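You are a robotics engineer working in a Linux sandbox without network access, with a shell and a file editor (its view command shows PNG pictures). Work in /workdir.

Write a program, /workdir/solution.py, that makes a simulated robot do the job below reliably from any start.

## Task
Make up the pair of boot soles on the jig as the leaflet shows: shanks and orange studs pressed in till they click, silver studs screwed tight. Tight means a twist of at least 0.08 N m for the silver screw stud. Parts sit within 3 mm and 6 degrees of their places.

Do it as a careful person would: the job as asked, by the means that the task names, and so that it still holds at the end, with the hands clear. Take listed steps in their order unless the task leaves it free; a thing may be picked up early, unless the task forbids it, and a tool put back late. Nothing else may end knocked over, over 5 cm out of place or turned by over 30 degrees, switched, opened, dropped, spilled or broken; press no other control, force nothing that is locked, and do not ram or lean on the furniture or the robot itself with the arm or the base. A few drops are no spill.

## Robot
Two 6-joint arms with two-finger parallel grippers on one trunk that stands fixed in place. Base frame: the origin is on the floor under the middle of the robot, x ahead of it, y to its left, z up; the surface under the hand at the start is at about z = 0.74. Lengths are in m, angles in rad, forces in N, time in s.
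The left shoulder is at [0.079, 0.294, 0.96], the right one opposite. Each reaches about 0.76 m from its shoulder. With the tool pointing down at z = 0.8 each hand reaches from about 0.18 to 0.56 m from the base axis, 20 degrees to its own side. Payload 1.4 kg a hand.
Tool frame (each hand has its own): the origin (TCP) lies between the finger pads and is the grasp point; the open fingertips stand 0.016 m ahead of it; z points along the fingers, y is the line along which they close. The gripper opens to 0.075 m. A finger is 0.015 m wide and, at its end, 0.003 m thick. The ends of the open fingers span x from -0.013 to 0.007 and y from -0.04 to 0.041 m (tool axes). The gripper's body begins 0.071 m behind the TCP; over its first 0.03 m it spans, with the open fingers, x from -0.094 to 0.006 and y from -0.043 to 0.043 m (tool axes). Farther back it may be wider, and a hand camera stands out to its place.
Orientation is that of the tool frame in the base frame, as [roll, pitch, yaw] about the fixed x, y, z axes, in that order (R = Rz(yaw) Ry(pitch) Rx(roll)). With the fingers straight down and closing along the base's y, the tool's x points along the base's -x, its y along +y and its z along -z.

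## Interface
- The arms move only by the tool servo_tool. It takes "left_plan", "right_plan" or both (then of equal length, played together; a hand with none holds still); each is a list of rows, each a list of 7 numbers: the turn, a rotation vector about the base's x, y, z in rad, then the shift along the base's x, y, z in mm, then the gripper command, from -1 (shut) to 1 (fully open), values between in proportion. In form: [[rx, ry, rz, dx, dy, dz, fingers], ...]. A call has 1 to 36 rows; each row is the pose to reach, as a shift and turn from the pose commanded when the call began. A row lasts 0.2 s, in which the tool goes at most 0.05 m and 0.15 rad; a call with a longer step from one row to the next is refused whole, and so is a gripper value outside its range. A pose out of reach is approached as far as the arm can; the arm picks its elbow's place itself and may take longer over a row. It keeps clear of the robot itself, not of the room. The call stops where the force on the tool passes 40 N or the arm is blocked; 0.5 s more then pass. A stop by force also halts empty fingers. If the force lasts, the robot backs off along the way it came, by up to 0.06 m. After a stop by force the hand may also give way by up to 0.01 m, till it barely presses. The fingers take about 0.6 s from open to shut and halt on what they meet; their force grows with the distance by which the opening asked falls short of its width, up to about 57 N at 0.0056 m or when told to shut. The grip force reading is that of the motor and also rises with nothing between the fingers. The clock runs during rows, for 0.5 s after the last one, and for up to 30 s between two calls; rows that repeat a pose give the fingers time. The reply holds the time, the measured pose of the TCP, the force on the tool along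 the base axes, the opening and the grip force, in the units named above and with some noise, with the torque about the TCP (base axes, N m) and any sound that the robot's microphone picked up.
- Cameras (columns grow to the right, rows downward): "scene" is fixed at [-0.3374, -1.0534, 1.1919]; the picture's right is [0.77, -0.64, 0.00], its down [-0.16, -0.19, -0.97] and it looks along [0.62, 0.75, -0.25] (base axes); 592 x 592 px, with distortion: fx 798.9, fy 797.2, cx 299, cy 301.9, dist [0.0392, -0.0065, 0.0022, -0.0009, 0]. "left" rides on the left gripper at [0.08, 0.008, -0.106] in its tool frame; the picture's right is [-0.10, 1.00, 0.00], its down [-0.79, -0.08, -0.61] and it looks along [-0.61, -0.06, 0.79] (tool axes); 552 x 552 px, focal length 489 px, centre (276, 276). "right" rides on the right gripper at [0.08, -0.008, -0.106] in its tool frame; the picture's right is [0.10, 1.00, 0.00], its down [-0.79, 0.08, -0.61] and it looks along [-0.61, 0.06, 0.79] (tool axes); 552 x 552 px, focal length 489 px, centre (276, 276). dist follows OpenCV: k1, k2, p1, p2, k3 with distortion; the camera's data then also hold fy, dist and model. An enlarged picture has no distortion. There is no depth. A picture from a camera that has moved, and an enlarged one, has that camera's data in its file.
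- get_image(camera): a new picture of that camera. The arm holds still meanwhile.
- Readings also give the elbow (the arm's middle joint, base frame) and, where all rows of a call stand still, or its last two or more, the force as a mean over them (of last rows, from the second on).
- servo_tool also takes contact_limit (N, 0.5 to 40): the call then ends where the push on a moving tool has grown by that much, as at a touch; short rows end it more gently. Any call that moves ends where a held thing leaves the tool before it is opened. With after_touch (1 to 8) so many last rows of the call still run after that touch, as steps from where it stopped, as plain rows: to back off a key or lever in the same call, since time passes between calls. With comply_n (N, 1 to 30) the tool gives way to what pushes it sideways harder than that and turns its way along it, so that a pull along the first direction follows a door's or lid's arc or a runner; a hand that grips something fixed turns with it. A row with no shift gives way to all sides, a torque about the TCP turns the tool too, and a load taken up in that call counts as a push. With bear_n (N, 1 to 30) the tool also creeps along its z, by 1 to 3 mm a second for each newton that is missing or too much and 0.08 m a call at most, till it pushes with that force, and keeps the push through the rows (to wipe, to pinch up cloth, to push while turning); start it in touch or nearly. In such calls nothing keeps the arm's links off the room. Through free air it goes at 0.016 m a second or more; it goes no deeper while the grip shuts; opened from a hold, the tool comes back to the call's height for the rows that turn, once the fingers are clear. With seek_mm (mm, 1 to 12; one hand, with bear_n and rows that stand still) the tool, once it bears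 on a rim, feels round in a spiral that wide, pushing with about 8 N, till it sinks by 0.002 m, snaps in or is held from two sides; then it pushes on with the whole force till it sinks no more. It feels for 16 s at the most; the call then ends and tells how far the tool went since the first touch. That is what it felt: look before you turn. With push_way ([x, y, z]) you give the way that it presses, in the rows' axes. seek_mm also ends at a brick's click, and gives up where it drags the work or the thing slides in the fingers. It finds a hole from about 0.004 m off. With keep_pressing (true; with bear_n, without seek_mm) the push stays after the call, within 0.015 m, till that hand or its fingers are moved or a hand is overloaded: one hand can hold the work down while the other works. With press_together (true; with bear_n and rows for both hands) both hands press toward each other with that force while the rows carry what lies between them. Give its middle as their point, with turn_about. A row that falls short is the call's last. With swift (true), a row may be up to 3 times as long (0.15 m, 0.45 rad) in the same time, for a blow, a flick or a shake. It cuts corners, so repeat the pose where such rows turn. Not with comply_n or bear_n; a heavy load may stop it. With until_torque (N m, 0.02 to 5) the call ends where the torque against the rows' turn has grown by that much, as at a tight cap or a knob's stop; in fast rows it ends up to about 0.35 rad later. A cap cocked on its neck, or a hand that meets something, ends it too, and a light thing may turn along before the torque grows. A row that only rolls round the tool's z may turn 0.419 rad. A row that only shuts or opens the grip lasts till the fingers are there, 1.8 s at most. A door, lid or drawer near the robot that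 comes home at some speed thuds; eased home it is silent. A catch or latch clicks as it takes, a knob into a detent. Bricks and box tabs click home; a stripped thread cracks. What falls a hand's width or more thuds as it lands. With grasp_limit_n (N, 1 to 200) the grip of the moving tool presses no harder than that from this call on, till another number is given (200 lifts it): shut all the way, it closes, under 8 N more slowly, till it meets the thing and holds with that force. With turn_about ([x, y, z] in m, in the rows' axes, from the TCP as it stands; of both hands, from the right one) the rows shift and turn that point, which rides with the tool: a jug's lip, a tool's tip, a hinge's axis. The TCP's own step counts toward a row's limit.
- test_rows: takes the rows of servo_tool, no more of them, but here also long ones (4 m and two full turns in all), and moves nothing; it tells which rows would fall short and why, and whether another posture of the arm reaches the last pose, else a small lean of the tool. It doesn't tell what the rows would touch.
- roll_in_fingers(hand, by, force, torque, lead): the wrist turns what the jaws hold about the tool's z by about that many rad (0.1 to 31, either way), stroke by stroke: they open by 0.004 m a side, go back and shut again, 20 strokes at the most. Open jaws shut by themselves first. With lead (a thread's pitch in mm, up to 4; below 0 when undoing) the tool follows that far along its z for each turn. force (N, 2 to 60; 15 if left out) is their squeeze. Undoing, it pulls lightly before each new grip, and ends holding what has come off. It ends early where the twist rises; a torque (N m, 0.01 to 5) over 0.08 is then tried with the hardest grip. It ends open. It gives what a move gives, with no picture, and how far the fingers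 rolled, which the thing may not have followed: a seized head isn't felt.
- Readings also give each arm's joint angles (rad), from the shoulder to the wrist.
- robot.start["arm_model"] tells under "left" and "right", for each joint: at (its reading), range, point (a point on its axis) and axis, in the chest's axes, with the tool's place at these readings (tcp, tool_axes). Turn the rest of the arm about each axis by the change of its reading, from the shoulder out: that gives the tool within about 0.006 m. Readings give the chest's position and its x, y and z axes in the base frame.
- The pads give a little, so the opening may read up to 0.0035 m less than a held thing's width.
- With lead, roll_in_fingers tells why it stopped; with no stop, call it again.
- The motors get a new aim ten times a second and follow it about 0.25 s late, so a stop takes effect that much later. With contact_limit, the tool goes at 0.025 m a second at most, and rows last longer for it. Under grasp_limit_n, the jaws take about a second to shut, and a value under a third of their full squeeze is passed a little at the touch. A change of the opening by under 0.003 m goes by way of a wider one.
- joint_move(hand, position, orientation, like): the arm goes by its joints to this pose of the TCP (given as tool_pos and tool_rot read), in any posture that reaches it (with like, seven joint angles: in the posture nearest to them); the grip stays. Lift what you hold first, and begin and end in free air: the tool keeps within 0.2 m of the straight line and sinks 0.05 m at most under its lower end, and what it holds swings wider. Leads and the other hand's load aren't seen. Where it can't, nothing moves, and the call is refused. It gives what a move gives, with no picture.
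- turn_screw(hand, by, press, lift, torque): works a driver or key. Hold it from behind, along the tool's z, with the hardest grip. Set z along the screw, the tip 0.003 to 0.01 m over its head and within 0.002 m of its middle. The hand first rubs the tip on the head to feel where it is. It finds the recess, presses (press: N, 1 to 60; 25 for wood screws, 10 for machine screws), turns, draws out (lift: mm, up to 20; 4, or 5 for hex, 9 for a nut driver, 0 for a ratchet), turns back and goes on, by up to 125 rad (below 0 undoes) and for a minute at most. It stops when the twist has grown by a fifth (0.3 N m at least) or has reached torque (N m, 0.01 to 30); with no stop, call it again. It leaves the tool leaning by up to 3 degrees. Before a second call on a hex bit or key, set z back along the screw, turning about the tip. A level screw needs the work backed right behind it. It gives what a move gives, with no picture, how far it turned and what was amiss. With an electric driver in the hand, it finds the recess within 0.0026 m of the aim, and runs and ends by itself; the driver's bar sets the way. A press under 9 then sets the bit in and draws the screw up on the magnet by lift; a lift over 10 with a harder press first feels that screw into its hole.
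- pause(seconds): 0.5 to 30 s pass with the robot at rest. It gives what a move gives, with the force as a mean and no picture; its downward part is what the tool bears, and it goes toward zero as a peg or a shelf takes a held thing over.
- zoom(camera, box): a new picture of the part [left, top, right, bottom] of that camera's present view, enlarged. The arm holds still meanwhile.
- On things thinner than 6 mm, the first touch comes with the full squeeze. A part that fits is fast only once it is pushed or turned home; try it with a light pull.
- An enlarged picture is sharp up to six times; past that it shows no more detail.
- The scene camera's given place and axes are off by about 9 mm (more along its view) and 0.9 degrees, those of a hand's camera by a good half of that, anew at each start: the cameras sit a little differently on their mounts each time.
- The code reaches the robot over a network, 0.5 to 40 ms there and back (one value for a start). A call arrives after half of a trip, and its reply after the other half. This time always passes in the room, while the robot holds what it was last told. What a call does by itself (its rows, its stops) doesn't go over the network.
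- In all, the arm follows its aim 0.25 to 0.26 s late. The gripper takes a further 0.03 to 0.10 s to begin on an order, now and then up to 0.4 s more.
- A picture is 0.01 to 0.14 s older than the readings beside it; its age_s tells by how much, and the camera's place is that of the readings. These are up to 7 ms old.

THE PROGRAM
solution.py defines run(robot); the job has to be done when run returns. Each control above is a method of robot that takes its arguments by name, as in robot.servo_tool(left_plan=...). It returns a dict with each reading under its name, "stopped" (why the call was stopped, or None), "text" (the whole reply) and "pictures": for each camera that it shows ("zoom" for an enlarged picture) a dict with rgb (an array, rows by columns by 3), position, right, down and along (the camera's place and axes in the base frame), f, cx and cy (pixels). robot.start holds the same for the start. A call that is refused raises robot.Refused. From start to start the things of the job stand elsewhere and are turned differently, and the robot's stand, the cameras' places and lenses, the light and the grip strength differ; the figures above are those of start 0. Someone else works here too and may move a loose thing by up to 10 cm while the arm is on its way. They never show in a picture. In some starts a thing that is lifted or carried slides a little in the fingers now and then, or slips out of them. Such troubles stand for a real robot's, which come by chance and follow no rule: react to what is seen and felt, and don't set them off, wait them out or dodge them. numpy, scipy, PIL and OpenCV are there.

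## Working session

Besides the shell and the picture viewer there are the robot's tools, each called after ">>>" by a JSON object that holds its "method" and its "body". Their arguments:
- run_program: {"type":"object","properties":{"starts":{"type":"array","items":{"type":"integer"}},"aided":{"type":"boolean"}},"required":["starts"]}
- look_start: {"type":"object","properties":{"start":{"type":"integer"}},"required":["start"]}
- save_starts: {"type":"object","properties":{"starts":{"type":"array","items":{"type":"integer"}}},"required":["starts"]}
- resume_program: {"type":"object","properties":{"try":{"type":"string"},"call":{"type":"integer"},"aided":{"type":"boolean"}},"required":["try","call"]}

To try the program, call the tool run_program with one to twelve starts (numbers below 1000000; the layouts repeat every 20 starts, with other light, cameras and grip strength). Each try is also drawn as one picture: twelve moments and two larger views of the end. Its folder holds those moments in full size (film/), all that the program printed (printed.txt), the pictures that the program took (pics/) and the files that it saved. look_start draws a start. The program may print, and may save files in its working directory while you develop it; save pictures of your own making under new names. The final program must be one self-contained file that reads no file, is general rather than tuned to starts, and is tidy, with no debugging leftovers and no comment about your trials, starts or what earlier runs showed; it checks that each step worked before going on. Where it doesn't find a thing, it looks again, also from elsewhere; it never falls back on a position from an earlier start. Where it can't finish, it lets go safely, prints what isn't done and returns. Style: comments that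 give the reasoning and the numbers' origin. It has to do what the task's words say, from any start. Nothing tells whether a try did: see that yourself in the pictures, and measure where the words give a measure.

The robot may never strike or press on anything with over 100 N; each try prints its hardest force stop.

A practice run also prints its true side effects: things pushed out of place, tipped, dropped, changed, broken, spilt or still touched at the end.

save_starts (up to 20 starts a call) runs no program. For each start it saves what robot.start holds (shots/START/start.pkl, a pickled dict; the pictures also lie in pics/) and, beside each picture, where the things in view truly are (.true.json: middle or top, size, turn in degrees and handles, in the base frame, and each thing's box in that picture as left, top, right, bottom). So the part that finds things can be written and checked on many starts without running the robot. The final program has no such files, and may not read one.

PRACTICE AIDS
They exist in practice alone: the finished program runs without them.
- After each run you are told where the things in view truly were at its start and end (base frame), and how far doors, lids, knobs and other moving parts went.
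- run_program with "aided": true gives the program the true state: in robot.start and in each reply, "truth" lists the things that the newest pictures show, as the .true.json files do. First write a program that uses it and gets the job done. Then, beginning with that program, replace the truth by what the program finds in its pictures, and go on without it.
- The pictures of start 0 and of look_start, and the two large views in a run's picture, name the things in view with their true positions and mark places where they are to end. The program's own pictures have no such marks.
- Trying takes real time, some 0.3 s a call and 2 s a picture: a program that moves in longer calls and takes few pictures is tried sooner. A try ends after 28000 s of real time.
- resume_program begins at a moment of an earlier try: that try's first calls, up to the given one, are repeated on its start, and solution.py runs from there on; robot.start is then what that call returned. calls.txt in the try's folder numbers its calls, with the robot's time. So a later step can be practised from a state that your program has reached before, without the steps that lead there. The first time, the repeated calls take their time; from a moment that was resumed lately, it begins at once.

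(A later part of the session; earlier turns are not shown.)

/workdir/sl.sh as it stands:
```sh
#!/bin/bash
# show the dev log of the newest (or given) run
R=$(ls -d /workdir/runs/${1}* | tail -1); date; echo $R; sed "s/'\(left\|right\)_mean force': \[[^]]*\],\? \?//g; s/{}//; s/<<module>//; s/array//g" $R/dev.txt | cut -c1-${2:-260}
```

```bash
cd /workdir && ./sl.sh 019_start0 230 | tail -n +40 | grep -v "^   mount" | head -200
```

```text
#20 pic 9 right ['search', 'survey'] 1.3s
   fit spot_jig share 0.99 n 276 x [-5.1 -0.4 11.8 0.5 -1.1 0.4] doubt [0.2 0.1 0.2 0.2 0.1 0.0] T [504.9 23.3 762.3] [0.5 -1.1 0.4]
   fit spot_jig share 0.99 n 276 x [-5.2 -1.9 11.8 0.5 -1.1 -1.6] doubt [0.2 0.1 0.2 0.2 0.1 0.0] T [504.9 23.3 762.3] [0.5 -1.1 0.4]
   fit spot_jig share 0.99 n 276 x [-5.1 -0.8 11.8 0.5 -1.1 2.4] doubt [0.2 0.1 0.2 0.2 0.1 0.0] T [504.9 23.3 762.3] [0.5 -1.1 0.4]
#21 t=54.9  right go<look_round<survey  (21, ([93.0, 12.2, -37.7])) -> [504.2 -28.5 863.8] F [-2.9, -1.1, -0.7] M [-0.03, 0.0, 0.0] w 0.0749 0.0   3.8s
#22 pic 10 right ['look_round', 'survey'] 1.7s
   fit look_round share 1.00 n 217 x [4.6 -10.6 -1.6 -0.0 -0.0 -0.1] doubt [0.1 0.2 0.3 0.1 0.1 0.1] T [509.6 12.8 760.7] [0.5 -1.1 0.3]
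#23 t=59.4  right go<look_round<survey  (18, ([100.7, 1.0, -23.0])) -> [602.7 -28.8 839.8] F [-2.0, -1.5, 0.3] M [0.0, 0.03, 0.01] w 0.0749 0.1   3.3s
#24 pic 11 right ['look_round', 'survey'] 1.1s
   fit look_round share 0.99 n 143 x [-2.3 -5.2 -6.0 -0.1 -0.1 -0.4] doubt [0.3 0.2 0.2 0.1 0.1 0.1] T [502.8 18.5 756.1] [0.4 -1.2 -0.1]
#25 t=63.5  right go<survey<run  (13, ([-66.6, -13.7, -33.2])) -> [536.7 -41.1 807.2] F [-1.3, -1.1, 1.5] M [-0.03, 0.05, 0.05] w 0.0749 0.1   2.5s
#26 pic 12 right ['survey', 'run'] 1.4s
   fit survey share 0.97 n 163 x [1.1 -0.0 -0.2 0.0 -0.1 -0.0] doubt [0.3 0.0 0.1 0.1 0.1 0.1] T [505.0 19.0 750.6] [0.0 -0.2 0.1]
errors [0.0 0.6 0.3 0.8 -0.8 0.6 0.1 -0.4 1.2 -0.1 -0.7] mount [74.1 -9.7 -96.9] jig [505.0 19.0 750.6] [0.0 -0.2 0.1]
CHECKPOINT survey 26
===== 1 right right sole 02:49:54
#27 t=68.7  right go<take<lay  (22, ([-20.3, -407.9, -9.9])) -> [515.3 -448.4 797.0] F [-1.0, 1.3, 0.4] M [-0.01, 0.04, 0.02] w 0.0749 0.0   4.6s
#28 pic 13 right ['take', 'lay'] 1.4s
   fit see share 0.96 n 402 x [0.5 0.1 -0.7 0.1 -0.3 0.1] doubt [0.2 0.0 0.1 0.1 0.0 0.0] T [492.1 -438.6 760.9] [0.1 -0.2 5.9]
#29 t=71.5  right creep<take<lay  (10, ([8.4, 3.6, -19.2])) -> [524.1 -444.4 778.6] F [-2.0, -0.2, 0.5] M [0.05, 0.02, 0.04] w 0.0749 0.1   2.2s
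   CREEP take way [6.9 6.0 -19.2] [-0.0 -0.3 0.0] off [0.2 0.5 0.7] [-0.0 -0.2 0.1]
#30 pic 14 right ['take', 'lay'] 1.0s
   fit see share 0.95 n 412 x [0.1 -0.2 0.0 -0.1 0.0 -0.1] doubt [0.1 0.0 0.1 0.1 0.0 0.0] T [492.3 -438.7 761.0] [0.0 -0.2 5.7]
#31 t=73.0  right creep<take<lay  (4, ([1.7, 0.5, -5.7])) -> [525.4 -444.0 772.2] F [-0.4, 0.8, 0.2] M [0.0, 0.03, 0.03] w 0.0749 0.1   1.3s
   CREEP take way [1.5 0.9 -5.7] [0.0 0.2 -0.2] off [-0.4 -0.2 -0.7] [-0.0 -0.2 0.2]
#32 t=74.3  right jaws<take<lay  (3, ([0.0, 0.0, 0.0])) -> [526.1 -444.3 772.3] F [-1.2, 0.7, -0.3] M [0.01, -0.1, 0.03] w 0.0504 57.2   3.4s
#33 t=79.7  right go<enter<lay  (23, ([11.1, 402.1, 37.9])) -> [531.5 -46.3 802.5] F [-1.6, -1.3, -0.7] M [-0.03, 0.07, 0.05] w 0.0504 56.5   9.2s
#34 pic 15 right ['see_work', 'enter'] 1.4s
   fit see_work share 0.97 n 342 x [0.7 -0.5 -0.0 0.0 -0.1 0.1] doubt [0.1 0.0 0.1 0.1 0.0 0.0] T [497.5 -44.8 790.4] [-0.4 1.6 0.5]
   fit see_work share 0.89 n 31 x [0.2 0.2 0.6 0.0 -0.1 -0.0] doubt [0.5 0.3 0.3 0.2 0.1 0.2] T [505.2 19.3 751.2] [0.1 -0.3 0.1]
#35 t=81.7  right creep<enter<lay  (6, ([6.3, 7.9, -1.9])) -> [539.3 -36.9 800.6] F [0.5, 0.2, -1.9] M [-0.01, 0.02, 0.01] w 0.0504 56.3   2.6s
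   CREEP enter way [9.3 4.0 -1.9] [0.5 -1.9 -0.4] off [2.0 0.4 -0.2] [-0.1 -0.3 -0.2]
#36 pic 16 right ['see_work', 'enter'] 1.0s
   fit see_work share 0.96 n 340 x [0.0 0.0 -0.0 -0.0 0.0 -0.0] doubt [0.1 0.0 0.1 0.1 0.0 0.0] T [505.8 -35.1 787.2] [-0.1 -0.6 -0.1]
   fit see_work share 0.97 n 36 x [0.2 0.1 0.4 -0.0 0.0 -0.0] doubt [0.5 0.3 0.3 0.2 0.1 0.2] T [505.2 19.2 751.0] [0.0 -0.2 0.0]
#37 t=83.6  right creep<enter<lay  (6, ([1.0, 1.2, -8.4])) -> [538.3 -37.0 794.0] F [-1.9, -1.6, -0.7] M [-0.03, 0.08, 0.04] w 0.0504 57.3   2.5s
   CREEP enter way [1.4 0.6 -8.4] [0.1 0.4 0.1] off [-2.4 -0.3 1.8] [-0.1 -0.2 -0.1]
#38 pic 17 right ['see_work', 'enter'] 1.0s
   fit see_work share 0.96 n 340 x [-0.0 0.0 0.0 -0.0 0.0 -0.0] doubt [0.1 0.0 0.1 0.1 0.0 0.0] T [504.7 -35.3 780.7] [-0.1 -0.4 -0.1]
   fit see_work share 0.97 n 32 x [0.1 0.1 0.3 0.0 -0.0 -0.0] doubt [0.5 0.3 0.3 0.2 0.1 0.2] T [505.2 19.2 751.0] [0.0 -0.2 0.0]
   MISS right sole [[-0.6, -0.2, 20.8], [-0.7, -0.4, 21.2]] lean [-0.1 -0.2 -0.1] held [29.8 1.5 -4.7] tilt 28.3
#39 t=85.7  right creep<enter<lay  (7, ([2.0, 1.3, -13.9])) -> [539.7 -36.4 776.6] F [-2.1, -2.6, -1.5] M [0.02, 0.03, -0.03] w 0.0504 57.0   2.9s
   CREEP enter way [2.4 0.2 -13.9] [0.1 0.2 0.1] off [-0.9 -0.5 -3.5] [-0.4 0.4 -0.0]
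#40 pic 18 right ['see_work', 'enter'] 1.4s
   fit see_work share 0.93 n 330 x [-0.0 -0.0 0.0 0.0 0.0 -0.0] doubt [0.1 0.0 0.1 0.1 0.0 0.0] T [506.0 -35.0 763.6] [-0.4 0.2 -0.0]
   fit see_work share 1.00 n 20 x [0.1 0.2 0.3 -0.0 0.0 0.0] doubt [0.5 0.4 0.3 0.2 0.1 0.2] T [505.1 19.2 751.0] [0.0 -0.2 0.1]
   MISS right sole [[0.6, -0.6, 3.6], [0.6, -0.8, 2.9]] lean [-0.4 0.3 -0.1] held [29.8 1.5 -4.7] tilt 27.8
#41 t=87.3  right creep<lay<run  (4, ([-0.9, 0.2, -5.5])) -> [539.3 -36.4 774.2] F [-1.1, 0.0, -1.4] M [-0.03, 0.04, 0.02] w 0.0504 57.6   2.2s
   CREEP lay way [-0.7 0.6 -5.5] [0.4 -0.3 0.1] off [0.4 -0.4 3.1] [-0.3 0.2 -0.1]
#42 t=88.6  right jaws<let_go<lay  (3, ([0.0, 0.0, 0.0])) -> [545.0 -33.1 774.9] F [0.9, 1.6, 0.3] M [-0.03, 0.06, 0.0] w 0.0633 0.0   1.5s
CHECKPOINT right sole 42
===== 2 left left sole 02:50:35
#43 t=93.9  right go<park<use  (23, ([-242.6, -332.0, 160.2])) -> [303.7 -364.7 940.8] F [0.1, 0.0, 0.7] M [0.02, 0.03, 0.0] w 0.0633 0.1   4.7s
#44 t=97.7  left go<take<lay  (15, ([232.9, 22.2, -147.0])) -> [536.9 375.0 795.0] F [-1.1, 0.8, -0.3] M [0.04, 0.0, -0.02] w 0.0749 0.0   3.8s
#45 pic 19 left ['take', 'lay'] 1.1s
   fit see share 0.98 n 401 x [-0.3 -0.7 -0.8 0.0 -0.2 0.0] doubt [0.2 0.0 0.1 0.1 0.0 0.0] T [511.1 372.4 761.0] [0.1 -0.1 -0.8]
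#46 t=100.4  left creep<take<lay  (10, ([8.9, -6.1, -18.9])) -> [546.6 367.0 776.7] F [-2.2, -0.2, 0.8] M [-0.04, 0.0, -0.02] w 0.0749 0.0   2.5s
   CREEP take way [7.7 -7.5 -18.9] [-0.1 -0.3 0.1] off [0.7 -1.9 0.8] [-0.2 -0.3 -0.3]
#47 pic 20 left ['take', 'lay'] 1.3s
   fit see share 0.96 n 405 x [-0.1 -0.1 0.3 -0.0 -0.0 0.1] doubt [0.2 0.0 0.1 0.1 0.0 0.0] T [511.0 372.2 761.3] [0.0 -0.1 -0.7]
#48 t=101.9  left creep<take<lay  (4, ([0.6, 0.4, -5.5])) -> [548.2 368.0 771.4] F [0.1, 0.3, 0.9] M [0.0, 0.02, -0.01] w 0.0749 0.0   1.4s
   CREEP take way [0.6 0.3 -5.5] [0.2 0.3 0.3] off [1.1 0.4 0.3] [0.1 -0.2 0.1]
#49 t=103.2  left jaws<take<lay  (3, ([0.0, 0.0, 0.0])) -> [548.6 368.2 771.3] F [-1.2, -0.4, 0.5] M [-0.02, -0.05, 0.02] w 0.0506 56.8   2.3s
#50 t=107.9  left go<enter<lay  (20, ([-10.8, -293.6, 37.4])) -> [531.4 79.2 801.9] F [-1.0, 0.9, -1.0] M [0.01, 0.09, -0.04] w 0.0506 56.3   7.1s
#51 pic 21 left ['see_work', 'enter'] 1.3s
   fit see_work share 0.98 n 319 x [0.6 0.6 0.1 0.0 -0.2 0.3] doubt [0.1 0.0 0.1 0.1 0.0 0.0] T [499.8 88.9 792.0] [0.3 1.7 0.9]
   fit see_work share 0.97 n 155 x [0.4 0.5 0.4 -0.1 -0.1 0.1] doubt [0.4 0.2 0.3 0.2 0.1 0.1] T [510.0 25.2 751.4] [-0.2 -0.3 0.9]
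#52 t=109.9  left creep<enter<lay  (6, ([7.7, -7.8, -3.3])) -> [540.4 70.0 797.4] F [0.4, 0.5, -1.4] M [0.02, 0.08, 0.0] w 0.0506 56.7   1.8s
   CREEP enter way [10.2 -4.0 -3.3] [-0.4 -1.9 0.0] off [1.8 -0.6 -1.2] [0.1 -0.2 0.0]
#53 pic 22 left ['see_work', 'enter'] 0.9s
   fit see_work share 0.98 n 319 x [-0.0 0.0 -0.0 -0.0 0.0 0.0] doubt [0.1 0.0 0.1 0.1 0.0 0.0] T [509.3 79.7 786.4] [-0.1 -0.5 1.0]
   fit see_work share 0.96 n 154 x [0.3 0.3 0.4 -0.0 -0.1 0.0] doubt [0.4 0.2 0.2 0.1 0.1 0.1] T [509.9 25.1 751.4] [-0.1 -0.2 0.9]
#54 t=111.6  left creep<enter<lay  (5, ([1.4, -1.4, -7.2])) -> [540.2 68.6 790.6] F [-2.0, -0.2, -0.5] M [-0.01, 0.07, 0.02] w 0.0506 57.3   1.6s
   CREEP enter way [1.8 -0.7 -7.2] [-0.0 0.2 -0.1] off [-1.4 -0.6 0.5] [0.1 0.1 -0.0]
#55 pic 23 left ['see_work', 'enter'] 0.9s
   fit see_work share 0.99 n 325 x [-0.0 -0.0 -0.0 -0.0 0.0 -0.0] doubt [0.1 0.0 0.1 0.1 0.0 0.0] T [509.1 78.5 779.8] [-0.1 -0.2 0.8]
   fit see_work share 0.95 n 141 x [0.5 0.5 0.4 -0.0 -0.1 0.0] doubt [0.4 0.2 0.2 0.2 0.1 0.1] T [510.0 25.2 751.4] [-0.1 -0.2 0.9]
   MISS left sole [[0.2, -0.7, 19.5], [0.3, -0.8, 19.3]] lean [0.0 0.1 -0.1] held [31.4 -1.6 -4.8] tilt 28.2
#56 t=113.8  left creep<enter<lay  (7, ([1.6, 0.1, -12.4])) -> [540.4 69.4 777.0] F [-2.3, 0.7, -1.1] M [0.0, 0.08, -0.02] w 0.0506 56.7   1.9s
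   CREEP enter way [1.4 0.7 -12.4] [-0.0 -0.1 0.1] off [-1.7 0.3 -1.0] [0.1 0.1 -0.0]
#57 pic 24 left ['see_work', 'enter'] 1.3s
   fit see_work share 0.97 n 316 x [-0.0 0.0 0.0 0.0 0.0 0.0] doubt [0.1 0.0 0.1 0.1 0.0 0.0] T [509.3 79.5 766.4] [0.0 -0.1 0.9]
   fit see_work share 0.90 n 95 x [0.8 1.3 0.5 -0.1 -0.2 0.2] doubt [0.4 0.3 0.2 0.2 0.1 0.1] T [510.3 25.9 751.5] [-0.2 -0.3 1.1]
   MISS left sole [[0.1, -0.4, 6.1], [0.3, -0.7, 5.6]] lean [0.2 0.2 -0.2] held [31.4 -1.6 -4.9] tilt 28.1
#58 t=115.5  left creep<lay<run  (5, ([-0.0, 0.5, -8.0])) -> [540.5 69.5 771.6] F [-0.6, -0.3, -0.3] M [0.03, 0.09, 0.02] w 0.0506 57.0   1.7s
   CREEP lay way [-0.2 0.5 -8.0] [-0.2 -0.2 0.2] off [0.3 -0.3 2.7] [0.2 0.2 -0.2]
#59 t=116.8  left jaws<let_go<lay  (3, ([0.0, 0.0, 0.0])) -> [544.7 67.4 772.0] F [0.8, -0.3, 0.1] M [0.02, 0.08, -0.05] w 0.0635 0.0   1.0s
CHECKPOINT left sole 59
===== 3 right clamp bar 02:51:13
#60 t=122.0  left go<park<use  (22, ([-242.2, 285.7, 164.9])) -> [305.3 353.8 943.1] F [0.3, 0.9, 0.7] M [0.0, 0.05, -0.02] w 0.0635 0.0   3.0s
#61 t=125.1  right go<search<locate  (12, ([129.3, 46.3, -40.0])) -> [432.6 -319.8 902.5] F [-0.5, -0.7, 0.0] M [-0.01, 0.01, 0.04] w 0.0752 0.0   2.4s
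#62 pic 25 right ['search', 'locate'] 0.9s
   fit find share 0.96 n 201 x [-0.6 -0.4 -0.5 0.0 -0.0 -2.2] doubt [0.2 0.5 0.4 0.1 0.1 0.2] T [640.6 -309.1 752.0] [0.0 0.0 93.8]
   fit find share 0.57 n 47 x [-0.0 -1.0 -0.2 0.0 -0.0 -2.1] doubt [0.3 0.5 0.5 0.1 0.1 0.7] T [580.4 -302.9 752.3] [0.0 0.0 93.9]
   fit find share 1.00 n 38 x [1.5 -0.2 -0.0 -0.0 -0.0 -0.5] doubt [0.3 0.1 0.5 0.1 0.1 4.9] T [486.3 -334.2 752.5] [-0.0 -0.0 -0.5]
   fit find share 1.00 n 38 x [1.6 0.4 -0.0 0.0 -0.0 -0.2] doubt [0.3 0.2 0.5 0.1 0.1 4.7] T [483.0 -284.3 752.5] [0.0 -0.0 -0.2]
   fit find share 1.00 n 35 x [1.8 -0.1 -0.0 0.0 -0.0 0.0] doubt [0.4 0.2 0.5 0.1 0.1 4.9] T [531.2 -331.3 752.5] [0.0 -0.0 0.0]
   fit find share 1.00 n 35 x [1.7 0.4 -0.0 0.0 -0.0 0.3] doubt [0.4 0.2 0.5 0.1 0.1 4.8] T [527.9 -281.4 752.5] [0.0 -0.0 0.3]
   fit find share 0.85 n 104 x [-0.1 0.3 -0.0 -0.0 -0.0 -2.5] doubt [0.2 0.1 0.5 0.1 0.1 1.5] T [441.0 -337.0 752.5] [-0.0 -0.0 3.5]
   fit find share 0.80 n 101 x [0.1 0.6 0.1 0.0 0.0 -1.6] doubt [0.2 0.1 0.5 0.1 0.1 1.5] T [437.7 -287.3 752.6] [0.0 0.0 4.4]
#63 t=132.1  right go<take<lay  (19, ([202.3, 5.2, -104.1])) -> [635.5 -312.3 797.5] F [-0.3, -1.2, 1.1] M [0.0, 0.02, 0.07] w 0.051 0.0   3.7s
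#64 pic 26 right ['take', 'lay'] 1.4s
   fit see share 0.90 n 222 x [0.8 1.6 -1.6 -0.7 -0.9 -0.8] doubt [0.3 0.2 0.2 0.4 0.1 0.1] T [642.2 -309.8 750.4] [-1.3 -0.2 -87.0]
#65 t=134.8  right creep<take<lay  (10, ([6.6, 4.6, -21.0])) -> [642.6 -308.0 777.1] F [-2.9, -0.4, 1.0] M [0.05, -0.02, 0.01] w 0.051 0.0   1.5s
   CREEP take way [6.5 4.8 -21.0] [-0.2 -0.2 -0.9] off [0.5 -0.5 0.6] [0.1 -0.5 0.2]
#66 pic 27 right ['take', 'lay'] 0.9s
   fit see share 0.92 n 237 x [-0.0 -0.2 0.5 0.1 0.1 0.0] doubt [0.2 0.2 0.1 0.3 0.1 0.1] T [642.0 -309.8 750.9] [-1.1 -0.2 -86.9]
#67 t=136.3  right creep<take<lay  (4, ([0.8, 2.0, -5.1])) -> [645.0 -306.2 772.5] F [-3.5, -1.2, 0.0] M [0.01, 0.01, -0.01] w 0.051 0.1   1.5s
   CREEP take way [0.8 2.0 -5.1] [-0.1 0.5 -0.2] off [1.6 -0.2 0.5] [-0.2 -0.2 -0.2]
#68 t=137.8  right jaws<take<lay  (3, ([0.0, 0.0, 0.0])) -> [644.3 -306.5 773.6] F [3.2, 0.8, 2.4] M [0.06, 0.1, 0.08] w 0.0173 57.4   2.3s
#69 t=145.8  right go<enter<lay  (36, ([-132.7, 315.9, 40.7])) -> [505.2 3.5 802.2] F [-6.7, -2.1, -1.2] M [-0.01, 0.05, 0.07] w 0.0173 56.6   7.1s
#70 t=146.8  right go<enter<lay  (2, ([0.0, 0.0, 0.0])) -> [505.3 3.5 802.6] F [-2.0, -0.7, -1.1] M [-0.02, 0.03, 0.04] w 0.0173 56.5   1.4s
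#71 pic 28 right ['see_work', 'enter'] 0.9s
   fit see_work share 0.74 n 167 x [4.4 0.2 0.7 0.1 -0.4 0.5] doubt [0.2 0.1 0.1 0.4 0.1 0.1] T [498.9 11.0 780.3] [0.2 1.8 90.3]
   fit see_work share 0.95 n 356 x [0.1 0.6 1.0 0.3 0.1 -0.1] doubt [0.1 0.1 0.1 0.0 0.0 0.0] T [505.1 19.7 751.7] [0.3 -0.1 0.0]
#72 t=148.6  right creep<enter<lay  (5, ([4.8, 6.3, -1.2])) -> [511.5 11.5 800.3] F [-0.1, 0.6, -0.8] M [-0.04, 0.0, 0.02] w 0.0173 56.8   1.4s
   CREEP enter way [7.6 2.5 -1.2] [1.3 -1.4 -0.3] off [2.0 0.5 -1.4] [0.1 -0.5 -0.1]
#73 pic 29 right ['see_work', 'enter'] 0.9s
   fit see_work share 0.77 n 172 x [0.2 -0.1 -0.1 -0.0 -0.0 -0.1] doubt [0.2 0.1 0.1 0.4 0.1 0.1] T [505.8 19.6 777.8] [-0.2 -0.8 89.8]
   fit see_work share 0.93 n 362 x [0.3 -0.3 -0.1 -0.0 0.0 0.1] doubt [0.1 0.2 0.1 0.1 0.0 0.1] T [505.4 19.4 751.6] [0.3 -0.1 0.1]
#74 t=150.4  right creep<enter<lay  (5, ([1.2, 0.8, -7.2])) -> [511.8 11.8 795.9] F [-1.9, -1.4, -0.7] M [-0.02, -0.03, 0.03] w 0.0173 56.6   1.7s
   CREEP enter way [1.5 -0.1 -7.2] [-0.1 0.6 0.3] off [-1.0 0.1 2.8] [-0.0 0.3 -0.3]
#75 pic 30 right ['see_work', 'enter'] 0.9s
   fit see_work share 0.75 n 166 x [0.0 -0.1 -0.0 -0.4 -0.0 -0.1] doubt [0.2 0.1 0.1 0.4 0.1 0.1] T [505.9 19.8 773.4] [0.1 -0.4 89.8]
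   fit see_work share 0.95 n 364 x [0.4 -0.8 -0.3 0.0 -0.0 -0.1] doubt [0.1 0.2 0.1 0.0 0.0 0.1] T [505.8 18.6 751.3] [0.3 -0.1 0.0]
   MISS clamp bar [[0.6, 1.1, 13.1], [1.0, 0.9, 13.1]] lean [0.0 -0.1 -0.3] held [5.1 0.1 21.5] tilt 39.2
#76 t=153.3  right go<enter<lay  (11, ([-5.1, -12.2, 8.4])) -> [506.0 0.1 801.6] F [-1.4, -0.6, -0.7] M [-0.02, 0.0, 0.02] w 0.0173 56.3   2.5s
#77 pic 31 right ['see_work', 'enter'] 0.9s
   fit see_work share 0.76 n 167 x [-0.1 0.0 0.0 0.3 -0.0 -0.0] doubt [0.2 0.1 0.1 0.4 0.1 0.1] T [499.6 7.8 779.2] [0.3 1.8 89.8]
   fit see_work share 0.97 n 370 x [-0.5 1.1 0.2 -0.1 0.1 0.0] doubt [0.1 0.1 0.1 0.0 0.0 0.0] T [505.3 19.6 751.6] [0.3 -0.0 0.0]
#78 t=155.3  right creep<enter<lay  (6, ([4.3, 9.5, -0.4])) -> [511.0 9.3 801.9] F [-1.2, -1.6, -1.1] M [0.0, 0.0, 0.03] w 0.0173 57.0   1.5s
   CREEP enter way [8.9 5.4 -0.4] [1.2 -1.4 0.2] off [0.4 -0.7 0.4] [-0.3 0.0 -0.1]
#79 pic 32 right ['see_work', 'enter'] 1.3s
   fit see_work share 0.76 n 167 x [0.2 0.0 -0.1 -0.3 -0.0 -0.1] doubt [0.2 0.1 0.1 0.4 0.1 0.1] T [505.1 17.4 779.3] [-0.2 -0.2 89.9]
   fit see_work share 0.93 n 363 x [0.2 -0.1 -0.0 0.0 -0.1 -0.0] doubt [0.1 0.2 0.1 0.1 0.0 0.1] T [505.5 19.6 751.4] [0.3 -0.1 0.0]
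#80 t=157.3  right creep<enter<lay  (6, ([1.9, 3.0, -8.9])) -> [515.3 13.7 797.1] F [-1.4, -0.4, -0.5] M [-0.08, 0.04, -0.02] w 0.0173 57.6   1.8s
   CREEP enter way [3.3 1.4 -8.9] [0.3 0.1 0.1] off [2.7 -0.3 4.1] [0.5 -0.4 0.1]
#81 pic 33 right ['see_work', 'enter'] 0.9s
   fit see_work share 0.78 n 173 x [-0.2 0.0 0.1 0.7 0.0 0.0] doubt [0.2 0.1 0.1 0.4 0.1 0.1] T [509.4 21.8 774.7] [0.7 -0.5 90.1]
   fit see_work share 0.93 n 357 x [-0.1 -0.6 -0.2 0.0 0.1 -0.0] doubt [0.1 0.2 0.1 0.1 0.0 0.1] T [505.4 19.1 751.2] [0.3 -0.1 -0.0]
   MISS clamp bar [[5.0, -0.1, 14.0], [4.8, 0.1, 14.8]] lean [0.4 0.2 0.2] held [5.1 0.2 21.4] tilt 39.7
#82 t=160.3  right go<enter<lay  (11, ([-6.8, -14.0, 9.3])) -> [504.6 -2.4 802.7] F [-2.4, -1.5, -1.2] M [0.0, 0.02, 0.07] w 0.0173 56.7   2.6s
#83 pic 34 right ['see_work', 'enter'] 0.9s
   fit see_work share 0.75 n 169 x [0.1 0.1 -0.1 0.1 -0.1 0.0] doubt [0.2 0.1 0.1 0.4 0.1 0.1] T [498.3 5.5 780.2] [0.4 1.6 89.7]
   fit see_work share 0.95 n 370 x [-0.1 0.4 0.3 -0.0 0.0 0.0] doubt [0.1 0.1 0.1 0.0 0.0 0.0] T [505.3 19.4 751.6] [0.3 -0.0 0.0]
#84 t=162.3  right creep<enter<lay  (6, ([5.7, 9.6, -1.3])) -> [512.6 8.5 801.1] F [-1.7, -1.1, -1.3] M [-0.06, -0.01, 0.03] w 0.0173 56.9   1.5s
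   CREEP enter way [10.1 4.8 -1.3] [1.1 -1.3 0.3] off [2.6 -0.3 -0.6] [-0.2 -0.4 -0.0]
#85 pic 35 right ['see_work', 'enter'] 0.9s
   fit see_work share 0.76 n 168 x [0.1 -0.1 -0.0 -0.5 0.0 -0.1] doubt [0.2 0.1 0.1 0.4 0.1 0.1] T [506.9 16.7 778.5] [-0.6 -0.8 89.9]
   fit see_work share 0.95 n 380 x [-0.3 0.1 0.0 0.0 -0.0 -0.0] doubt [0.1 0.1 0.1 0.1 0.0 0.1] T [505.1 19.6 751.6] [0.3 -0.0 0.0]
#86 t=164.2  right creep<enter<lay  (6, ([-0.2, 1.7, -7.9])) -> [513.5 11.4 797.1] F [-0.9, -1.6, -0.7] M [-0.01, -0.04, -0.02] w 0.0173 56.6   1.8s
   CREEP enter way [0.9 1.5 -7.9] [0.2 0.8 0.1] off [1.5 0.3 3.9] [0.2 -0.4 0.1]
#87 pic 36 right ['see_work', 'enter'] 1.3s
   fit see_work share 0.77 n 171 x [0.0 0.0 -0.0 -0.0 -0.0 -0.0] doubt [0.2 0.1 0.1 0.4 0.1 0.1] T [507.6 19.7 774.5] [0.1 -0.8 90.1]
   fit see_work share 0.95 n 372 x [0.3 -0.3 -0.3 -0.0 -0.0 0.0] doubt [0.1 0.2 0.1 0.0 0.0 0.1] T [505.3 19.2 751.3] [0.3 -0.1 0.0]
   MISS clamp bar [[2.2, -0.9, 13.9], [2.1, -0.9, 14.5]] lean [0.3 -0.4 0.0] held [5.0 0.2 21.7] tilt 39.4
#88 t=167.0  right go<enter<lay  (10, ([-5.4, -7.3, 9.4])) -> [506.3 2.0 803.6] F [-1.9, -2.0, -0.3] M [-0.01, 0.04, 0.03] w 0.0173 57.2   2.5s
#89 pic 37 right ['see_work', 'enter'] 0.9s
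   fit see_work share 0.77 n 170 x [-0.1 0.0 0.0 0.1 0.0 0.0] doubt [0.2 0.1 0.1 0.4 0.1 0.1] T [499.9 9.8 781.1] [0.2 1.6 89.9]
   fit see_work share 0.97 n 364 x [0.1 0.3 0.1 -0.0 0.0 -0.0] doubt [0.1 0.1 0.1 0.0 0.0 0.0] T [505.4 19.5 751.5] [0.3 -0.0 0.0]
#90 t=169.0  right creep<enter<lay  (6, ([4.2, 9.3, -2.3])) -> [511.3 12.1 799.8] F [0.6, -0.4, -1.5] M [-0.05, -0.01, 0.03] w 0.0173 57.0   1.5s
   CREEP enter way [8.7 5.4 -2.3] [1.1 -1.2 0.1] off [1.0 0.1 -1.7] [-0.1 -0.1 -0.3]
#91 pic 38 right ['see_work', 'enter'] 0.9s
   fit see_work share 0.77 n 172 x [0.2 -0.0 -0.1 -0.3 -0.0 -0.1] doubt [0.2 0.1 0.1 0.4 0.1 0.1] T [505.4 20.3 777.1] [-0.2 -0.5 89.7]
   fit see_work share 0.94 n 360 x [-0.2 0.0 0.4 0.1 -0.1 -0.1] doubt [0.1 0.2 0.1 0.1 0.0 0.1] T [505.2 19.6 751.8] [0.4 -0.1 -0.1]
#92 t=170.8  right creep<enter<lay  (5, ([1.4, 2.1, -6.4])) -> [511.7 13.3 796.3] F [-4.5, -2.0, -0.8] M [0.07, -0.06, 0.07] w 0.0173 56.7   1.6s
   CREEP enter way [2.4 0.9 -6.4] [0.2 0.3 0.2] off [-1.4 -0.2 2.9] [-0.1 0.1 -0.2]
#93 pic 39 right ['see_work', 'enter'] 0.9s
   fit see_work share 0.77 n 170 x [0.1 0.0 -0.0 -0.1 -0.0 -0.0] doubt [0.2 0.1 0.1 0.4 0.1 0.1] T [505.6 21.6 773.6] [0.2 -0.3 89.7]
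   fit see_work share 0.94 n 355 x [0.6 -0.5 -0.3 -0.1 0.0 -0.0] doubt [0.1 0.2 0.1 0.0 0.0 0.1] T [505.8 19.1 751.5] [0.3 -0.0 -0.1]
   MISS clamp bar [[1.2, 2.3, 13.1], [1.5, 2.1, 13.2]] lean [0.0 0.0 -0.2] held [4.9 0.2 21.8] tilt 39.1
#94 t=173.7  right go<enter<lay  (11, ([-6.5, -13.8, 8.9])) -> [504.8 -0.9 802.0] F [-2.0, -0.5, -1.3] M [-0.04, 0.02, 0.01] w 0.0173 57.1   2.4s
#95 pic 40 right ['see_work', 'enter'] 1.3s
   fit see_work share 0.77 n 172 x [-0.1 0.0 0.0 0.3 -0.0 0.0] doubt [0.2 0.1 0.1 0.4 0.1 0.1] T [498.3 7.1 779.5] [0.4 1.7 89.9]
   fit see_work share 0.97 n 365 x [-0.5 0.7 0.0 0.1 0.0 0.1] doubt [0.1 0.1 0.1 0.0 0.0 0.0] T [505.3 19.7 751.5] [0.4 -0.0 0.1]
#96 t=175.7  right creep<enter<lay  (6, ([4.1, 10.2, -0.7])) -> [509.5 9.6 800.9] F [-1.4, -1.0, -1.3] M [-0.06, 0.02, 0.04] w 0.0173 56.9   1.5s
   CREEP enter way [9.1 6.1 -0.7] [1.2 -1.4 0.1] off [0.6 -0.1 -0.7] [-0.3 0.1 -0.1]
#97 pic 41 right ['see_work', 'enter'] 0.9s
   fit see_work share 0.76 n 169 x [0.1 -0.0 -0.0 -0.5 0.0 -0.0] doubt [0.2 0.1 0.1 0.4 0.1 0.1] T [503.5 17.9 778.2] [-0.3 -0.4 89.9]
   fit see_work share 0.94 n 353 x [0.1 0.1 0.0 -0.0 -0.0 -0.0] doubt [0.1 0.2 0.1 0.1 0.0 0.1] T [505.4 19.8 751.5] [0.4 -0.1 0.0]
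#98 t=177.9  right creep<enter<lay  (6, ([2.0, 2.7, -7.8])) -> [512.8 11.7 796.0] F [6.0, 2.3, -2.0] M [-0.13, 0.06, -0.07] w 0.0173 57.2   1.9s
   CREEP enter way [3.1 1.1 -7.8] [0.3 0.4 0.1] off [0.7 -1.3 2.9] [-0.1 -0.1 -0.3]
#99 pic 42 right ['see_work', 'enter'] 0.9s
   fit see_work share 0.76 n 170 x [0.0 -0.0 -0.0 0.1 -0.0 -0.1] doubt [0.2 0.1 0.1 0.4 0.1 0.1] T [506.7 20.1 773.3] [0.2 -0.3 89.6]
   fit see_work share 0.95 n 360 x [1.6 -2.2 1.1 0.0 -0.1 -0.2] doubt [0.1 0.2 0.1 0.0 0.0 0.1] T [507.0 17.7 752.5] [0.4 -0.2 -0.2]
   MISS clamp bar [[1.0, 2.3, 11.9], [1.4, 2.1, 11.8]] lean [-0.0 0.1 -0.2] held [4.9 0.2 21.9] tilt 39.1
#100 t=180.0  right creep<lay<run  (7, ([0.3, -2.5, -13.9])) -> [512.3 11.8 782.7] F [-0.2, -0.4, -1.1] M [-0.01, -0.01, 0.01] w 0.0173 57.0   2.5s
   CREEP lay way [-1.2 -2.2 -13.9] [0.0 -0.1 0.2] off [0.7 2.5 0.6] [-0.0 0.1 -0.2]
#101 t=181.4  right jaws<let_go<lay  (3, ([0.0, 0.0, 0.0])) -> [514.2 12.7 782.8] F [1.3, 0.5, -1.8] M [-0.05, 0.02, -0.04] w 0.0302 0.0   1.1s
CHECKPOINT clamp bar 101
===== 4 right shank 02:52:30
#102 t=189.4  right go<take<press_in  (36, ([54.3, -330.0, 31.9])) -> [570.1 -312.6 821.2] F [-2.4, -0.2, 0.1] M [0.02, 0.03, 0.01] w 0.0324 0.0   5.1s
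#103 t=191.1  right go<take<press_in  (6, ([7.6, 7.6, -25.0])) -> [576.9 -307.3 797.6] F [-2.2, -0.1, 0.7] M [0.06, 0.06, 0.02] w 0.0324 0.0   1.8s
#104 pic 43 right ['take', 'press_in'] 0.9s
   fit see share 0.63 n 102 x [1.2 -0.1 -2.4 0.1 0.5 0.1] doubt [0.5 0.1 0.5 0.5 0.4 0.2] T [580.4 -304.1 749.8] [0.5 0.3 -86.0]
#105 t=193.8  right creep<take<press_in  (10, ([6.0, 4.7, -22.4])) -> [583.9 -302.5 774.6] F [-2.6, -1.3, -0.2] M [0.02, -0.03, 0.03] w 0.0324 0.1   1.5s
   CREEP take way [5.9 4.7 -22.4] [-0.4 -0.1 0.0] off [1.0 -0.0 -0.6] [-0.0 -0.1 0.1]
#106 pic 44 right ['take', 'press_in'] 0.9s
   fit see share 0.96 n 144 x [1.7 -0.2 -0.6 0.5 -0.6 -0.2] doubt [0.5 0.1 0.3 0.4 0.3 0.1] T [580.3 -305.9 749.2] [0.4 -0.5 -86.2]
#107 t=195.3  right creep<take<press_in  (4, ([0.5, -0.2, -5.0])) -> [584.2 -302.8 771.5] F [-1.5, -0.8, 1.8] M [0.06, 0.01, -0.02] w 0.032 0.0   2.0s
```

```bash
cd /workdir && ./sl.sh 019_start1 230 | cut -c1-230 | head -90
```

```text
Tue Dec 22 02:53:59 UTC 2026
/workdir/runs/019_start1
#1 t=2.7  right go<park<use  (10, ([19.8, 76.2, -16.8])) -> [300.6 -361.5 941.6] F [0.1, 0.1, 0.2] M [-0.01, -0.01, 0.0] w 0.0749 0.0   2.0s
#2 t=6.2  left go<search<survey  (14, ([90.4, 181.7, -96.3])) -> [419.1 400.9 902.7] F [-0.1, -0.5, 0.5] M [0.0, 0.03, -0.01] w 0.0751 0.1   2.2s
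#3 pic 1 left ['search', 'survey'] 1.4s
   fit sight share 1.00 n 449 x [-2.8 2.3 8.7 -1.6 -1.8 1.6] doubt [0.3 0.1 0.4 0.2 0.1 0.1] T [519.2 354.8 768.7] [-1.6 -1.8 3.6]
   mount 1.0 [-3.8 -2.8 -1.4 -0.4 -0.4 0.3]
#4 t=10.6  left go<look_round<survey  (15, ([137.5, -41.4, -79.7])) -> [555.9 359.5 820.8] F [-0.5, 0.2, 0.2] M [-0.01, 0.03, -0.02] w 0.0751 0.1   2.7s
#5 pic 2 left ['look_round', 'survey'] 1.1s
   fit look_round share 0.96 n 363 x [-3.3 4.6 -1.1 0.8 -0.2 -1.3] doubt [0.2 0.0 0.1 0.1 0.1 0.0] T [515.7 360.2 767.1] [-0.8 -2.0 2.4]
   mount 0.98 [-3.8 -2.5 -1.5 -0.3 -0.4 0.4]
#6 t=15.6  left go<search<survey  (21, ([-147.5, -318.6, 79.7])) -> [408.1 41.9 902.4] F [-1.0, 1.4, 0.5] M [-0.03, 0.03, -0.07] w 0.0751 0.1   3.2s
#7 pic 3 left ['search', 'survey'] 1.5s
   fit spot_jig share 0.15 n 38 x [-5.0 -22.2 -13.9 6.3 2.5 0.6] doubt [1.4 0.5 1.7 0.7 0.4 0.2] T [538.0 -49.9 739.8] [6.4 2.1 -7.4]
   fit spot_jig share 0.15 n 34 x [4.2 24.8 5.8 1.8 1.0 2.9] doubt [1.2 0.3 1.7 0.9 0.8 0.3] T [550.7 58.4 758.1] [1.7 1.1 6.9]
   fit spot_jig share 0.13 n 33 x [10.2 23.3 -2.6 -1.3 1.4 0.9] doubt [1.2 0.4 1.6 0.9 0.9 0.3] T [551.8 57.4 750.1] [-1.4 1.4 6.9]
#8 t=18.6  left go<search<survey  (9, ([20.0, 20.0, -0.0])) -> [429.7 60.6 902.2] F [-0.4, 0.1, 0.7] M [-0.02, 0.04, -0.04] w 0.0751 0.1   1.9s
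#9 pic 4 left ['search', 'survey'] 0.9s
   fit spot_jig share 0.15 n 44 x [-7.7 5.4 11.7 -5.1 5.8 -0.7] doubt [0.6 0.2 0.7 0.5 0.4 0.1] T [495.0 -19.2 768.2] [-4.9 6.0 -4.7]
   fit spot_jig share 0.09 n 28 x [-7.0 4.3 -1.8 -1.6 2.5 0.5] doubt [0.7 0.3 1.0 0.8 0.5 0.2] T [499.5 -19.4 751.8] [-1.5 2.5 -5.5]
   fit spot_jig share 0.16 n 50 x [-0.4 2.2 -6.0 -5.2 -2.3 2.0] doubt [1.1 0.3 1.0 1.0 0.9 0.2] T [553.7 40.4 743.5] [-5.1 -2.4 4.0]
#10 t=22.1  left go<search<survey  (11, ([-100.0, -0.0, 0.0])) -> [330.4 60.9 902.6] F [0.1, -0.6, 0.4] M [-0.04, 0.02, -0.03] w 0.0751 0.1   2.2s
#11 pic 5 left ['search', 'survey'] 1.3s
   fit spot_jig share 0.14 n 44 x [1.7 -3.2 -7.0 0.2 -0.9 1.7] doubt [1.2 0.3 1.4 1.3 0.5 0.3] T [414.5 -15.0 743.8] [0.1 -0.9 -12.3]
   fit spot_jig share 0.13 n 41 x [-1.0 -3.4 -10.0 1.3 -0.5 1.4] doubt [1.6 0.4 1.3 0.9 0.8 0.3] T [411.6 -6.1 741.0] [1.2 -0.7 -16.6]
   fit spot_jig share 0.13 n 41 x [-2.0 -3.5 -5.5 0.9 -0.9 1.4] doubt [1.3 0.4 1.4 1.3 0.6 0.4] T [415.1 -18.2 745.2] [0.8 -1.0 -10.6]
#12 t=25.6  left go<search<survey  (11, ([73.7, -78.7, 3.8])) -> [403.8 -16.7 903.3] F [0.8, -0.6, 0.2] M [0.02, 0.04, -0.04] w 0.0751 0.1   2.4s
#13 pic 6 left ['search', 'survey'] 0.9s
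   fit spot_jig share 0.21 n 59 x [-2.3 5.2 -5.3 -6.2 2.7 -1.2] doubt [1.3 0.2 0.9 0.6 0.8 0.2] T [537.1 42.1 748.5] [-6.4 2.4 4.8]
   fit spot_jig share 0.15 n 37 x [12.3 -25.4 -0.7 0.9 0.4 -4.1] doubt [1.2 0.3 1.3 0.8 0.8 0.3] T [562.9 -52.6 751.2] [0.9 0.4 -8.1]
   fit spot_jig share 0.21 n 60 x [1.5 4.9 -4.8 -6.4 3.2 -3.1] doubt [1.3 0.2 0.9 0.6 0.8 0.2] T [536.5 41.9 749.3] [-6.6 2.7 4.9]
#14 t=28.9  left go<search<survey  (10, ([-73.7, -21.3, -3.8])) -> [330.7 -37.8 902.1] F [0.5, 0.9, 1.5] M [0.04, 0.02, -0.04] w 0.0751 0.0   2.1s
#15 pic 7 left ['search', 'survey'] 1.3s
   fit spot_jig share 0.22 n 48 x [-5.4 -13.0 0.3 4.9 3.7 -2.0] doubt [1.5 0.6 2.3 0.5 0.8 0.3] T [494.8 -36.1 755.1] [4.6 4.1 7.9]
   fit spot_jig share 0.22 n 48 x [-6.4 -11.7 -1.4 4.6 4.1 -0.3] doubt [1.5 0.6 2.2 0.5 0.7 0.3] T [495.4 -36.4 753.7] [4.3 4.5 7.7]
   fit spot_jig share 0.74 n 142 x [5.8 19.6 1.6 -5.4 -2.5 -6.0] doubt [0.6 0.1 0.5 0.5 0.3 0.1] T [503.5 3.3 750.7] [-5.3 -2.8 -0.0]
#16 t=33.1  left go<search<survey  (14, ([198.1, 101.0, -0.8])) -> [527.2 62.1 900.4] F [-2.1, 0.8, -1.6] M [-0.03, 0.0, 0.0] w 0.0751 0.1   2.9s
#17 pic 8 left ['search', 'survey'] 1.2s
   fit spot_jig share 0.16 n 53 x [5.5 -9.2 -12.8 -4.8 -2.3 -1.0] doubt [0.4 0.2 0.8 0.6 0.5 0.2] T [588.7 14.5 736.6] [-4.6 -2.7 7.0]
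   fit spot_jig share 0.11 n 36 x [1.1 -1.4 2.4 2.9 0.6 2.7] doubt [0.4 0.3 0.8 0.8 0.6 0.3] T [583.6 20.5 754.4] [2.8 0.7 8.7]
   fit spot_jig share 0.12 n 42 x [6.6 -10.6 2.8 -0.5 -1.0 -0.8] doubt [0.4 0.2 0.7 0.8 0.5 0.3] T [589.3 16.7 753.4] [-0.5 -1.0 3.2]
#18 t=36.8  left go<search<survey  (12, ([-98.1, 119.0, 0.8])) -> [431.3 181.9 902.2] F [0.5, 0.0, 1.0] M [0.03, 0.03, 0.0] w 0.0751 0.1   2.4s
#19 pic 9 left ['search', 'survey'] 1.4s
   fit spot_jig share 0.14 n 34 x [-23.4 6.5 -2.1 0.9 3.9 0.1] doubt [1.1 0.3 1.0 0.7 0.8 0.2] T [441.4 67.3 752.8] [1.7 3.7 -23.9]
   fit spot_jig share 0.14 n 34 x [-19.5 4.8 -3.0 0.3 2.7 1.9] doubt [1.2 0.3 1.1 0.7 0.5 0.2] T [441.9 67.3 750.9] [0.9 2.6 -24.1]
   fit spot_jig share 0.15 n 53 x [-13.2 8.4 -6.5 -0.9 5.6 1.5] doubt [0.7 0.2 1.3 0.8 0.3 0.2] T [506.0 170.4 749.9] [0.4 5.7 -26.5]
#20 t=42.9  left go<search<survey  (24, ([92.8, -214.6, -3.2])) -> [522.2 -33.1 897.4] F [0.2, -0.7, 0.4] M [0.03, -0.03, 0.03] w 0.0751 0.0   4.0s
#21 pic 10 left ['search', 'survey'] 1.3s
   fit spot_jig share 0.15 n 43 x [-3.1 -5.6 14.1 -3.8 -3.0 -2.3] doubt [1.3 0.3 0.8 0.4 0.3 0.2] T [693.4 38.0 762.9] [-3.6 -3.2 3.7]
   fit spot_jig share 0.17 n 49 x [3.2 -2.8 10.4 -3.8 -4.9 -2.4] doubt [1.6 0.3 1.0 0.6 0.4 0.2] T [691.4 41.4 757.6] [-3.6 -5.0 1.6]
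   fit spot_jig share 0.15 n 46 x [-7.1 -8.6 14.6 -0.8 -2.0 -1.2] doubt [1.3 0.3 0.8 0.5 0.2 0.2] T [698.1 33.6 764.3] [-0.6 -2.0 6.8]
#22 t=47.2  left go<search<survey  (15, ([-192.8, 214.6, 3.2])) -> [331.1 182.6 902.0] F [-0.6, 0.8, 0.9] M [0.02, 0.0, 0.0] w 0.0751 0.1   2.6s
#23 pic 11 left ['search', 'survey'] 0.9s
   fit spot_jig share 0.32 n 44 x [-16.4 1.9 18.5 0.9 1.0 0.9] doubt [1.0 0.6 1.6 0.5 0.8 0.3] T [493.6 76.0 770.8] [0.9 1.0 4.9]
   fit spot_jig share 0.26 n 39 x [-5.6 1.3 7.0 1.5 -2.3 3.2] doubt [1.0 0.6 2.2 0.7 0.9 0.4] T [506.6 74.3 756.5] [1.5 -2.3 5.2]
   fit spot_jig share 0.12 n 19 x [-1.0 7.5 -6.1 0.5 -2.2 -5.2] doubt [4.6 1.1 2.0 1.8 2.1 0.4] T [424.0 40.0 743.5] [0.4 -2.2 -9.2]
#24 t=51.1  left go<search<survey  (13, ([200.0, 0.0, 0.0])) -> [529.1 180.1 903.6] F [-1.0, 0.7, 0.4] M [-0.03, 0.01, 0.0] w 0.0751 0.1   2.7s
#25 pic 12 left ['search', 'survey'] 1.4s
   fit spot_jig share 0.10 n 32 x [-5.6 1.2 0.8 -3.5 0.4 2.9] doubt [1.0 0.5 1.7 0.4 0.5 0.4] T [578.7 130.2 752.8] [-3.6 0.2 8.9]
   fit spot_jig share 0.14 n 47 x [-7.1 4.1 11.7 1.8 0.1 5.3] doubt [0.5 0.2 0.5 0.3 0.2 0.2] T [575.3 128.5 763.2] [1.8 0.3 13.3]
   fit spot_jig share 0.18 n 61 x [4.0 16.3 -9.5 3.3 1.4 5.0] doubt [1.3 0.3 1.1 0.4 0.6 0.2] T [587.4 146.2 743.2] [3.2 1.5 9.0]
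#26 t=54.9  left go<search<survey  (12, ([-100.0, 120.0, 0.0])) -> [429.7 302.9 902.1] F [-0.4, -0.4, 1.6] M [0.0, 0.04, -0.04] w 0.0751 0.1   2.6s
#27 pic 13 left ['search', 'survey'] 0.9s
   fit spot_jig share 0.22 n 14 x [-2.2 9.1 2.5 -2.1 0.7 0.4] doubt [10.8 5.2 9.1 2.6 3.4 3.1] T [675.9 158.9 754.7] [-1.9 1.2 -25.6]
   fit spot_jig share 0.08 n 9 x [2.1 -4.4 1.5 1.5 1.1 1.1] doubt [3.8 6.2 6.8 1.8 2.4 2.2] T [635.7 181.6 753.9] [1.3 1.4 19.1]
   fit spot_jig share 0.36 n 27 x [5.0 -0.7 7.6 -3.9 7.4 2.2] doubt [2.8 1.2 1.9 1.9 0.8 0.4] T [508.3 106.0 765.6] [-2.6 8.0 -17.8]
#28 t=58.4  left go<search<survey  (11, ([-100.0, -0.0, 0.0])) -> [330.9 301.7 901.9] F [-1.5, 0.5, 0.9] M [0.06, 0.01, -0.02] w 0.0751 0.1   2.2s
#29 pic 14 left ['search', 'survey'] 1.3s
   fit spot_jig share 0.18 n 16 x [-11.8 3.6 1.2 -1.4 -1.2 1.7] doubt [1.9 1.4 2.4 1.1 1.9 1.4] T [532.3 157.1 751.7] [-1.7 -0.8 -24.3]
   fit spot_jig share 0.16 n 37 x [4.2 -5.2 -11.6 -1.6 -1.4 -2.4] doubt [0.8 1.3 1.8 0.9 1.4 1.1] T [489.3 187.5 738.6] [-1.2 -1.8 27.6]
   fit spot_jig share 0.47 n 9 x [-5.6 -7.3 0.7 1.5 0.2 0.1] doubt [7.7 9.6 8.0 2.6 3.4 3.0] T [521.2 62.1 752.3] [1.5 0.2 6.1]
#30 t=62.3  left go<search<survey  (13, ([200.0, 0.0, -0.0])) -> [528.8 301.1 900.0] F [1.8, 0.3, 0.0] M [-0.01, 0.02, -0.02] w 0.0751 0.0   3.3s
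#31 pic 15 left ['search', 'survey'] 1.1s
   fit spot_jig share 0.18 n 63 x [-6.5 -24.7 2.9 0.9 1.5 -2.1] doubt [1.0 0.3 0.7 0.3 0.2 0.2] T [695.6 253.1 755.7] [0.9 1.5 -2.1]
   fit spot_jig share 0.21 n 72 x [0.6 -16.2 -2.1 0.7 -1.4 -0.8] doubt [1.0 0.3 0.8 0.3 0.2 0.2] T [715.9 270.7 748.2] [0.6 -1.5 -10.8]
   fit spot_jig share 0.20 n 67 x [11.9 -16.6 -11.6 1.2 -2.2 -0.6] doubt [1.0 0.2 0.8 0.3 0.2 0.2] T [724.2 264.8 738.0] [1.1 -2.2 -6.6]
#32 t=66.0  left go<search<survey  (12, ([-100.0, 120.0, -0.0])) -> [429.2 421.9 902.2] F [0.5, 0.8, 1.2] M [0.04, 0.03, -0.03] w 0.0751 0.1   2.9s
#33 pic 16 left ['search', 'survey'] 1.3s
   fit spot_jig share 0.08 n 18 x [-1.0 6.6 -9.4 0.9 0.1 -0.8] doubt [1.0 0.4 1.3 1.4 0.6 0.2] T [476.3 507.2 742.2] [0.9 0.2 5.2]
   fit spot_jig share 0.12 n 34 x [-18.8 -3.7 0.8 3.3 -2.6 -0.5] doubt [1.8 0.6 3.1 1.7 1.5 0.4] T [455.4 480.2 750.0] [3.3 -2.6 1.5]
   fit spot_jig share 0.04 n 7 x [-4.3 -10.4 -0.1 -0.6 -1.6 -0.9] doubt [5.6 3.9 8.5 3.8 2.2 1.7] T [470.7 568.9 750.0] [-0.7 -1.6 -6.9]
#34 t=69.5  left go<search<survey  (11, ([-100.0, 0.0, 0.0])) -> [328.5 421.8 900.8] F [-0.6, 0.4, 1.2] M [-0.01, 0.0, -0.02] w 0.0751 0.1   2.9s
#35 pic 17 left ['search', 'survey'] 1.0s
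   fit spot_jig share 0.15 n 24 x [-2.4 -5.4 6.7 -1.6 -3.7 4.8] doubt [5.4 2.6 7.8 3.8 2.7 1.2] T [356.6 558.2 755.0] [-1.4 -3.8 8.8]
   fit spot_jig share 0.14 n 32 x [-6.6 4.5 -18.7 1.3 -1.4 0.5] doubt [2.4 0.6 2.3 1.8 1.3 0.6] T [415.4 520.0 731.5] [1.3 -1.4 0.5]
   fit spot_jig share 0.12 n 28 x [-13.9 4.4 -11.1 2.3 -1.8 -0.1] doubt [2.3 0.6 2.2 1.9 1.4 0.6] T [412.0 518.0 738.9] [2.3 -1.8 1.9]
#36 t=73.5  left go<search<survey  (13, ([200.0, 0.0, -0.0])) -> [528.7 421.6 903.8] F [-2.1, 1.3, -0.4] M [0.02, 0.03, -0.02] w 0.0751 0.0   3.4s
#37 pic 18 left ['search', 'survey'] 1.3s
   fit spot_jig share 0.11 n 40 x [8.5 -11.2 -15.5 1.6 0.5 -0.4] doubt [0.9 0.5 1.3 0.4 0.4 0.3] T [595.6 380.1 736.4] [1.6 0.6 5.6]
   fit spot_jig share 0.16 n 49 x [-2.6 11.9 -4.0 2.9 0.4 -2.5] doubt [1.0 0.2 0.8 0.4 0.3 0.2] T [582.5 407.9 747.9] [2.9 0.5 1.5]
```

View /workdir/runs/019_start0/film.png

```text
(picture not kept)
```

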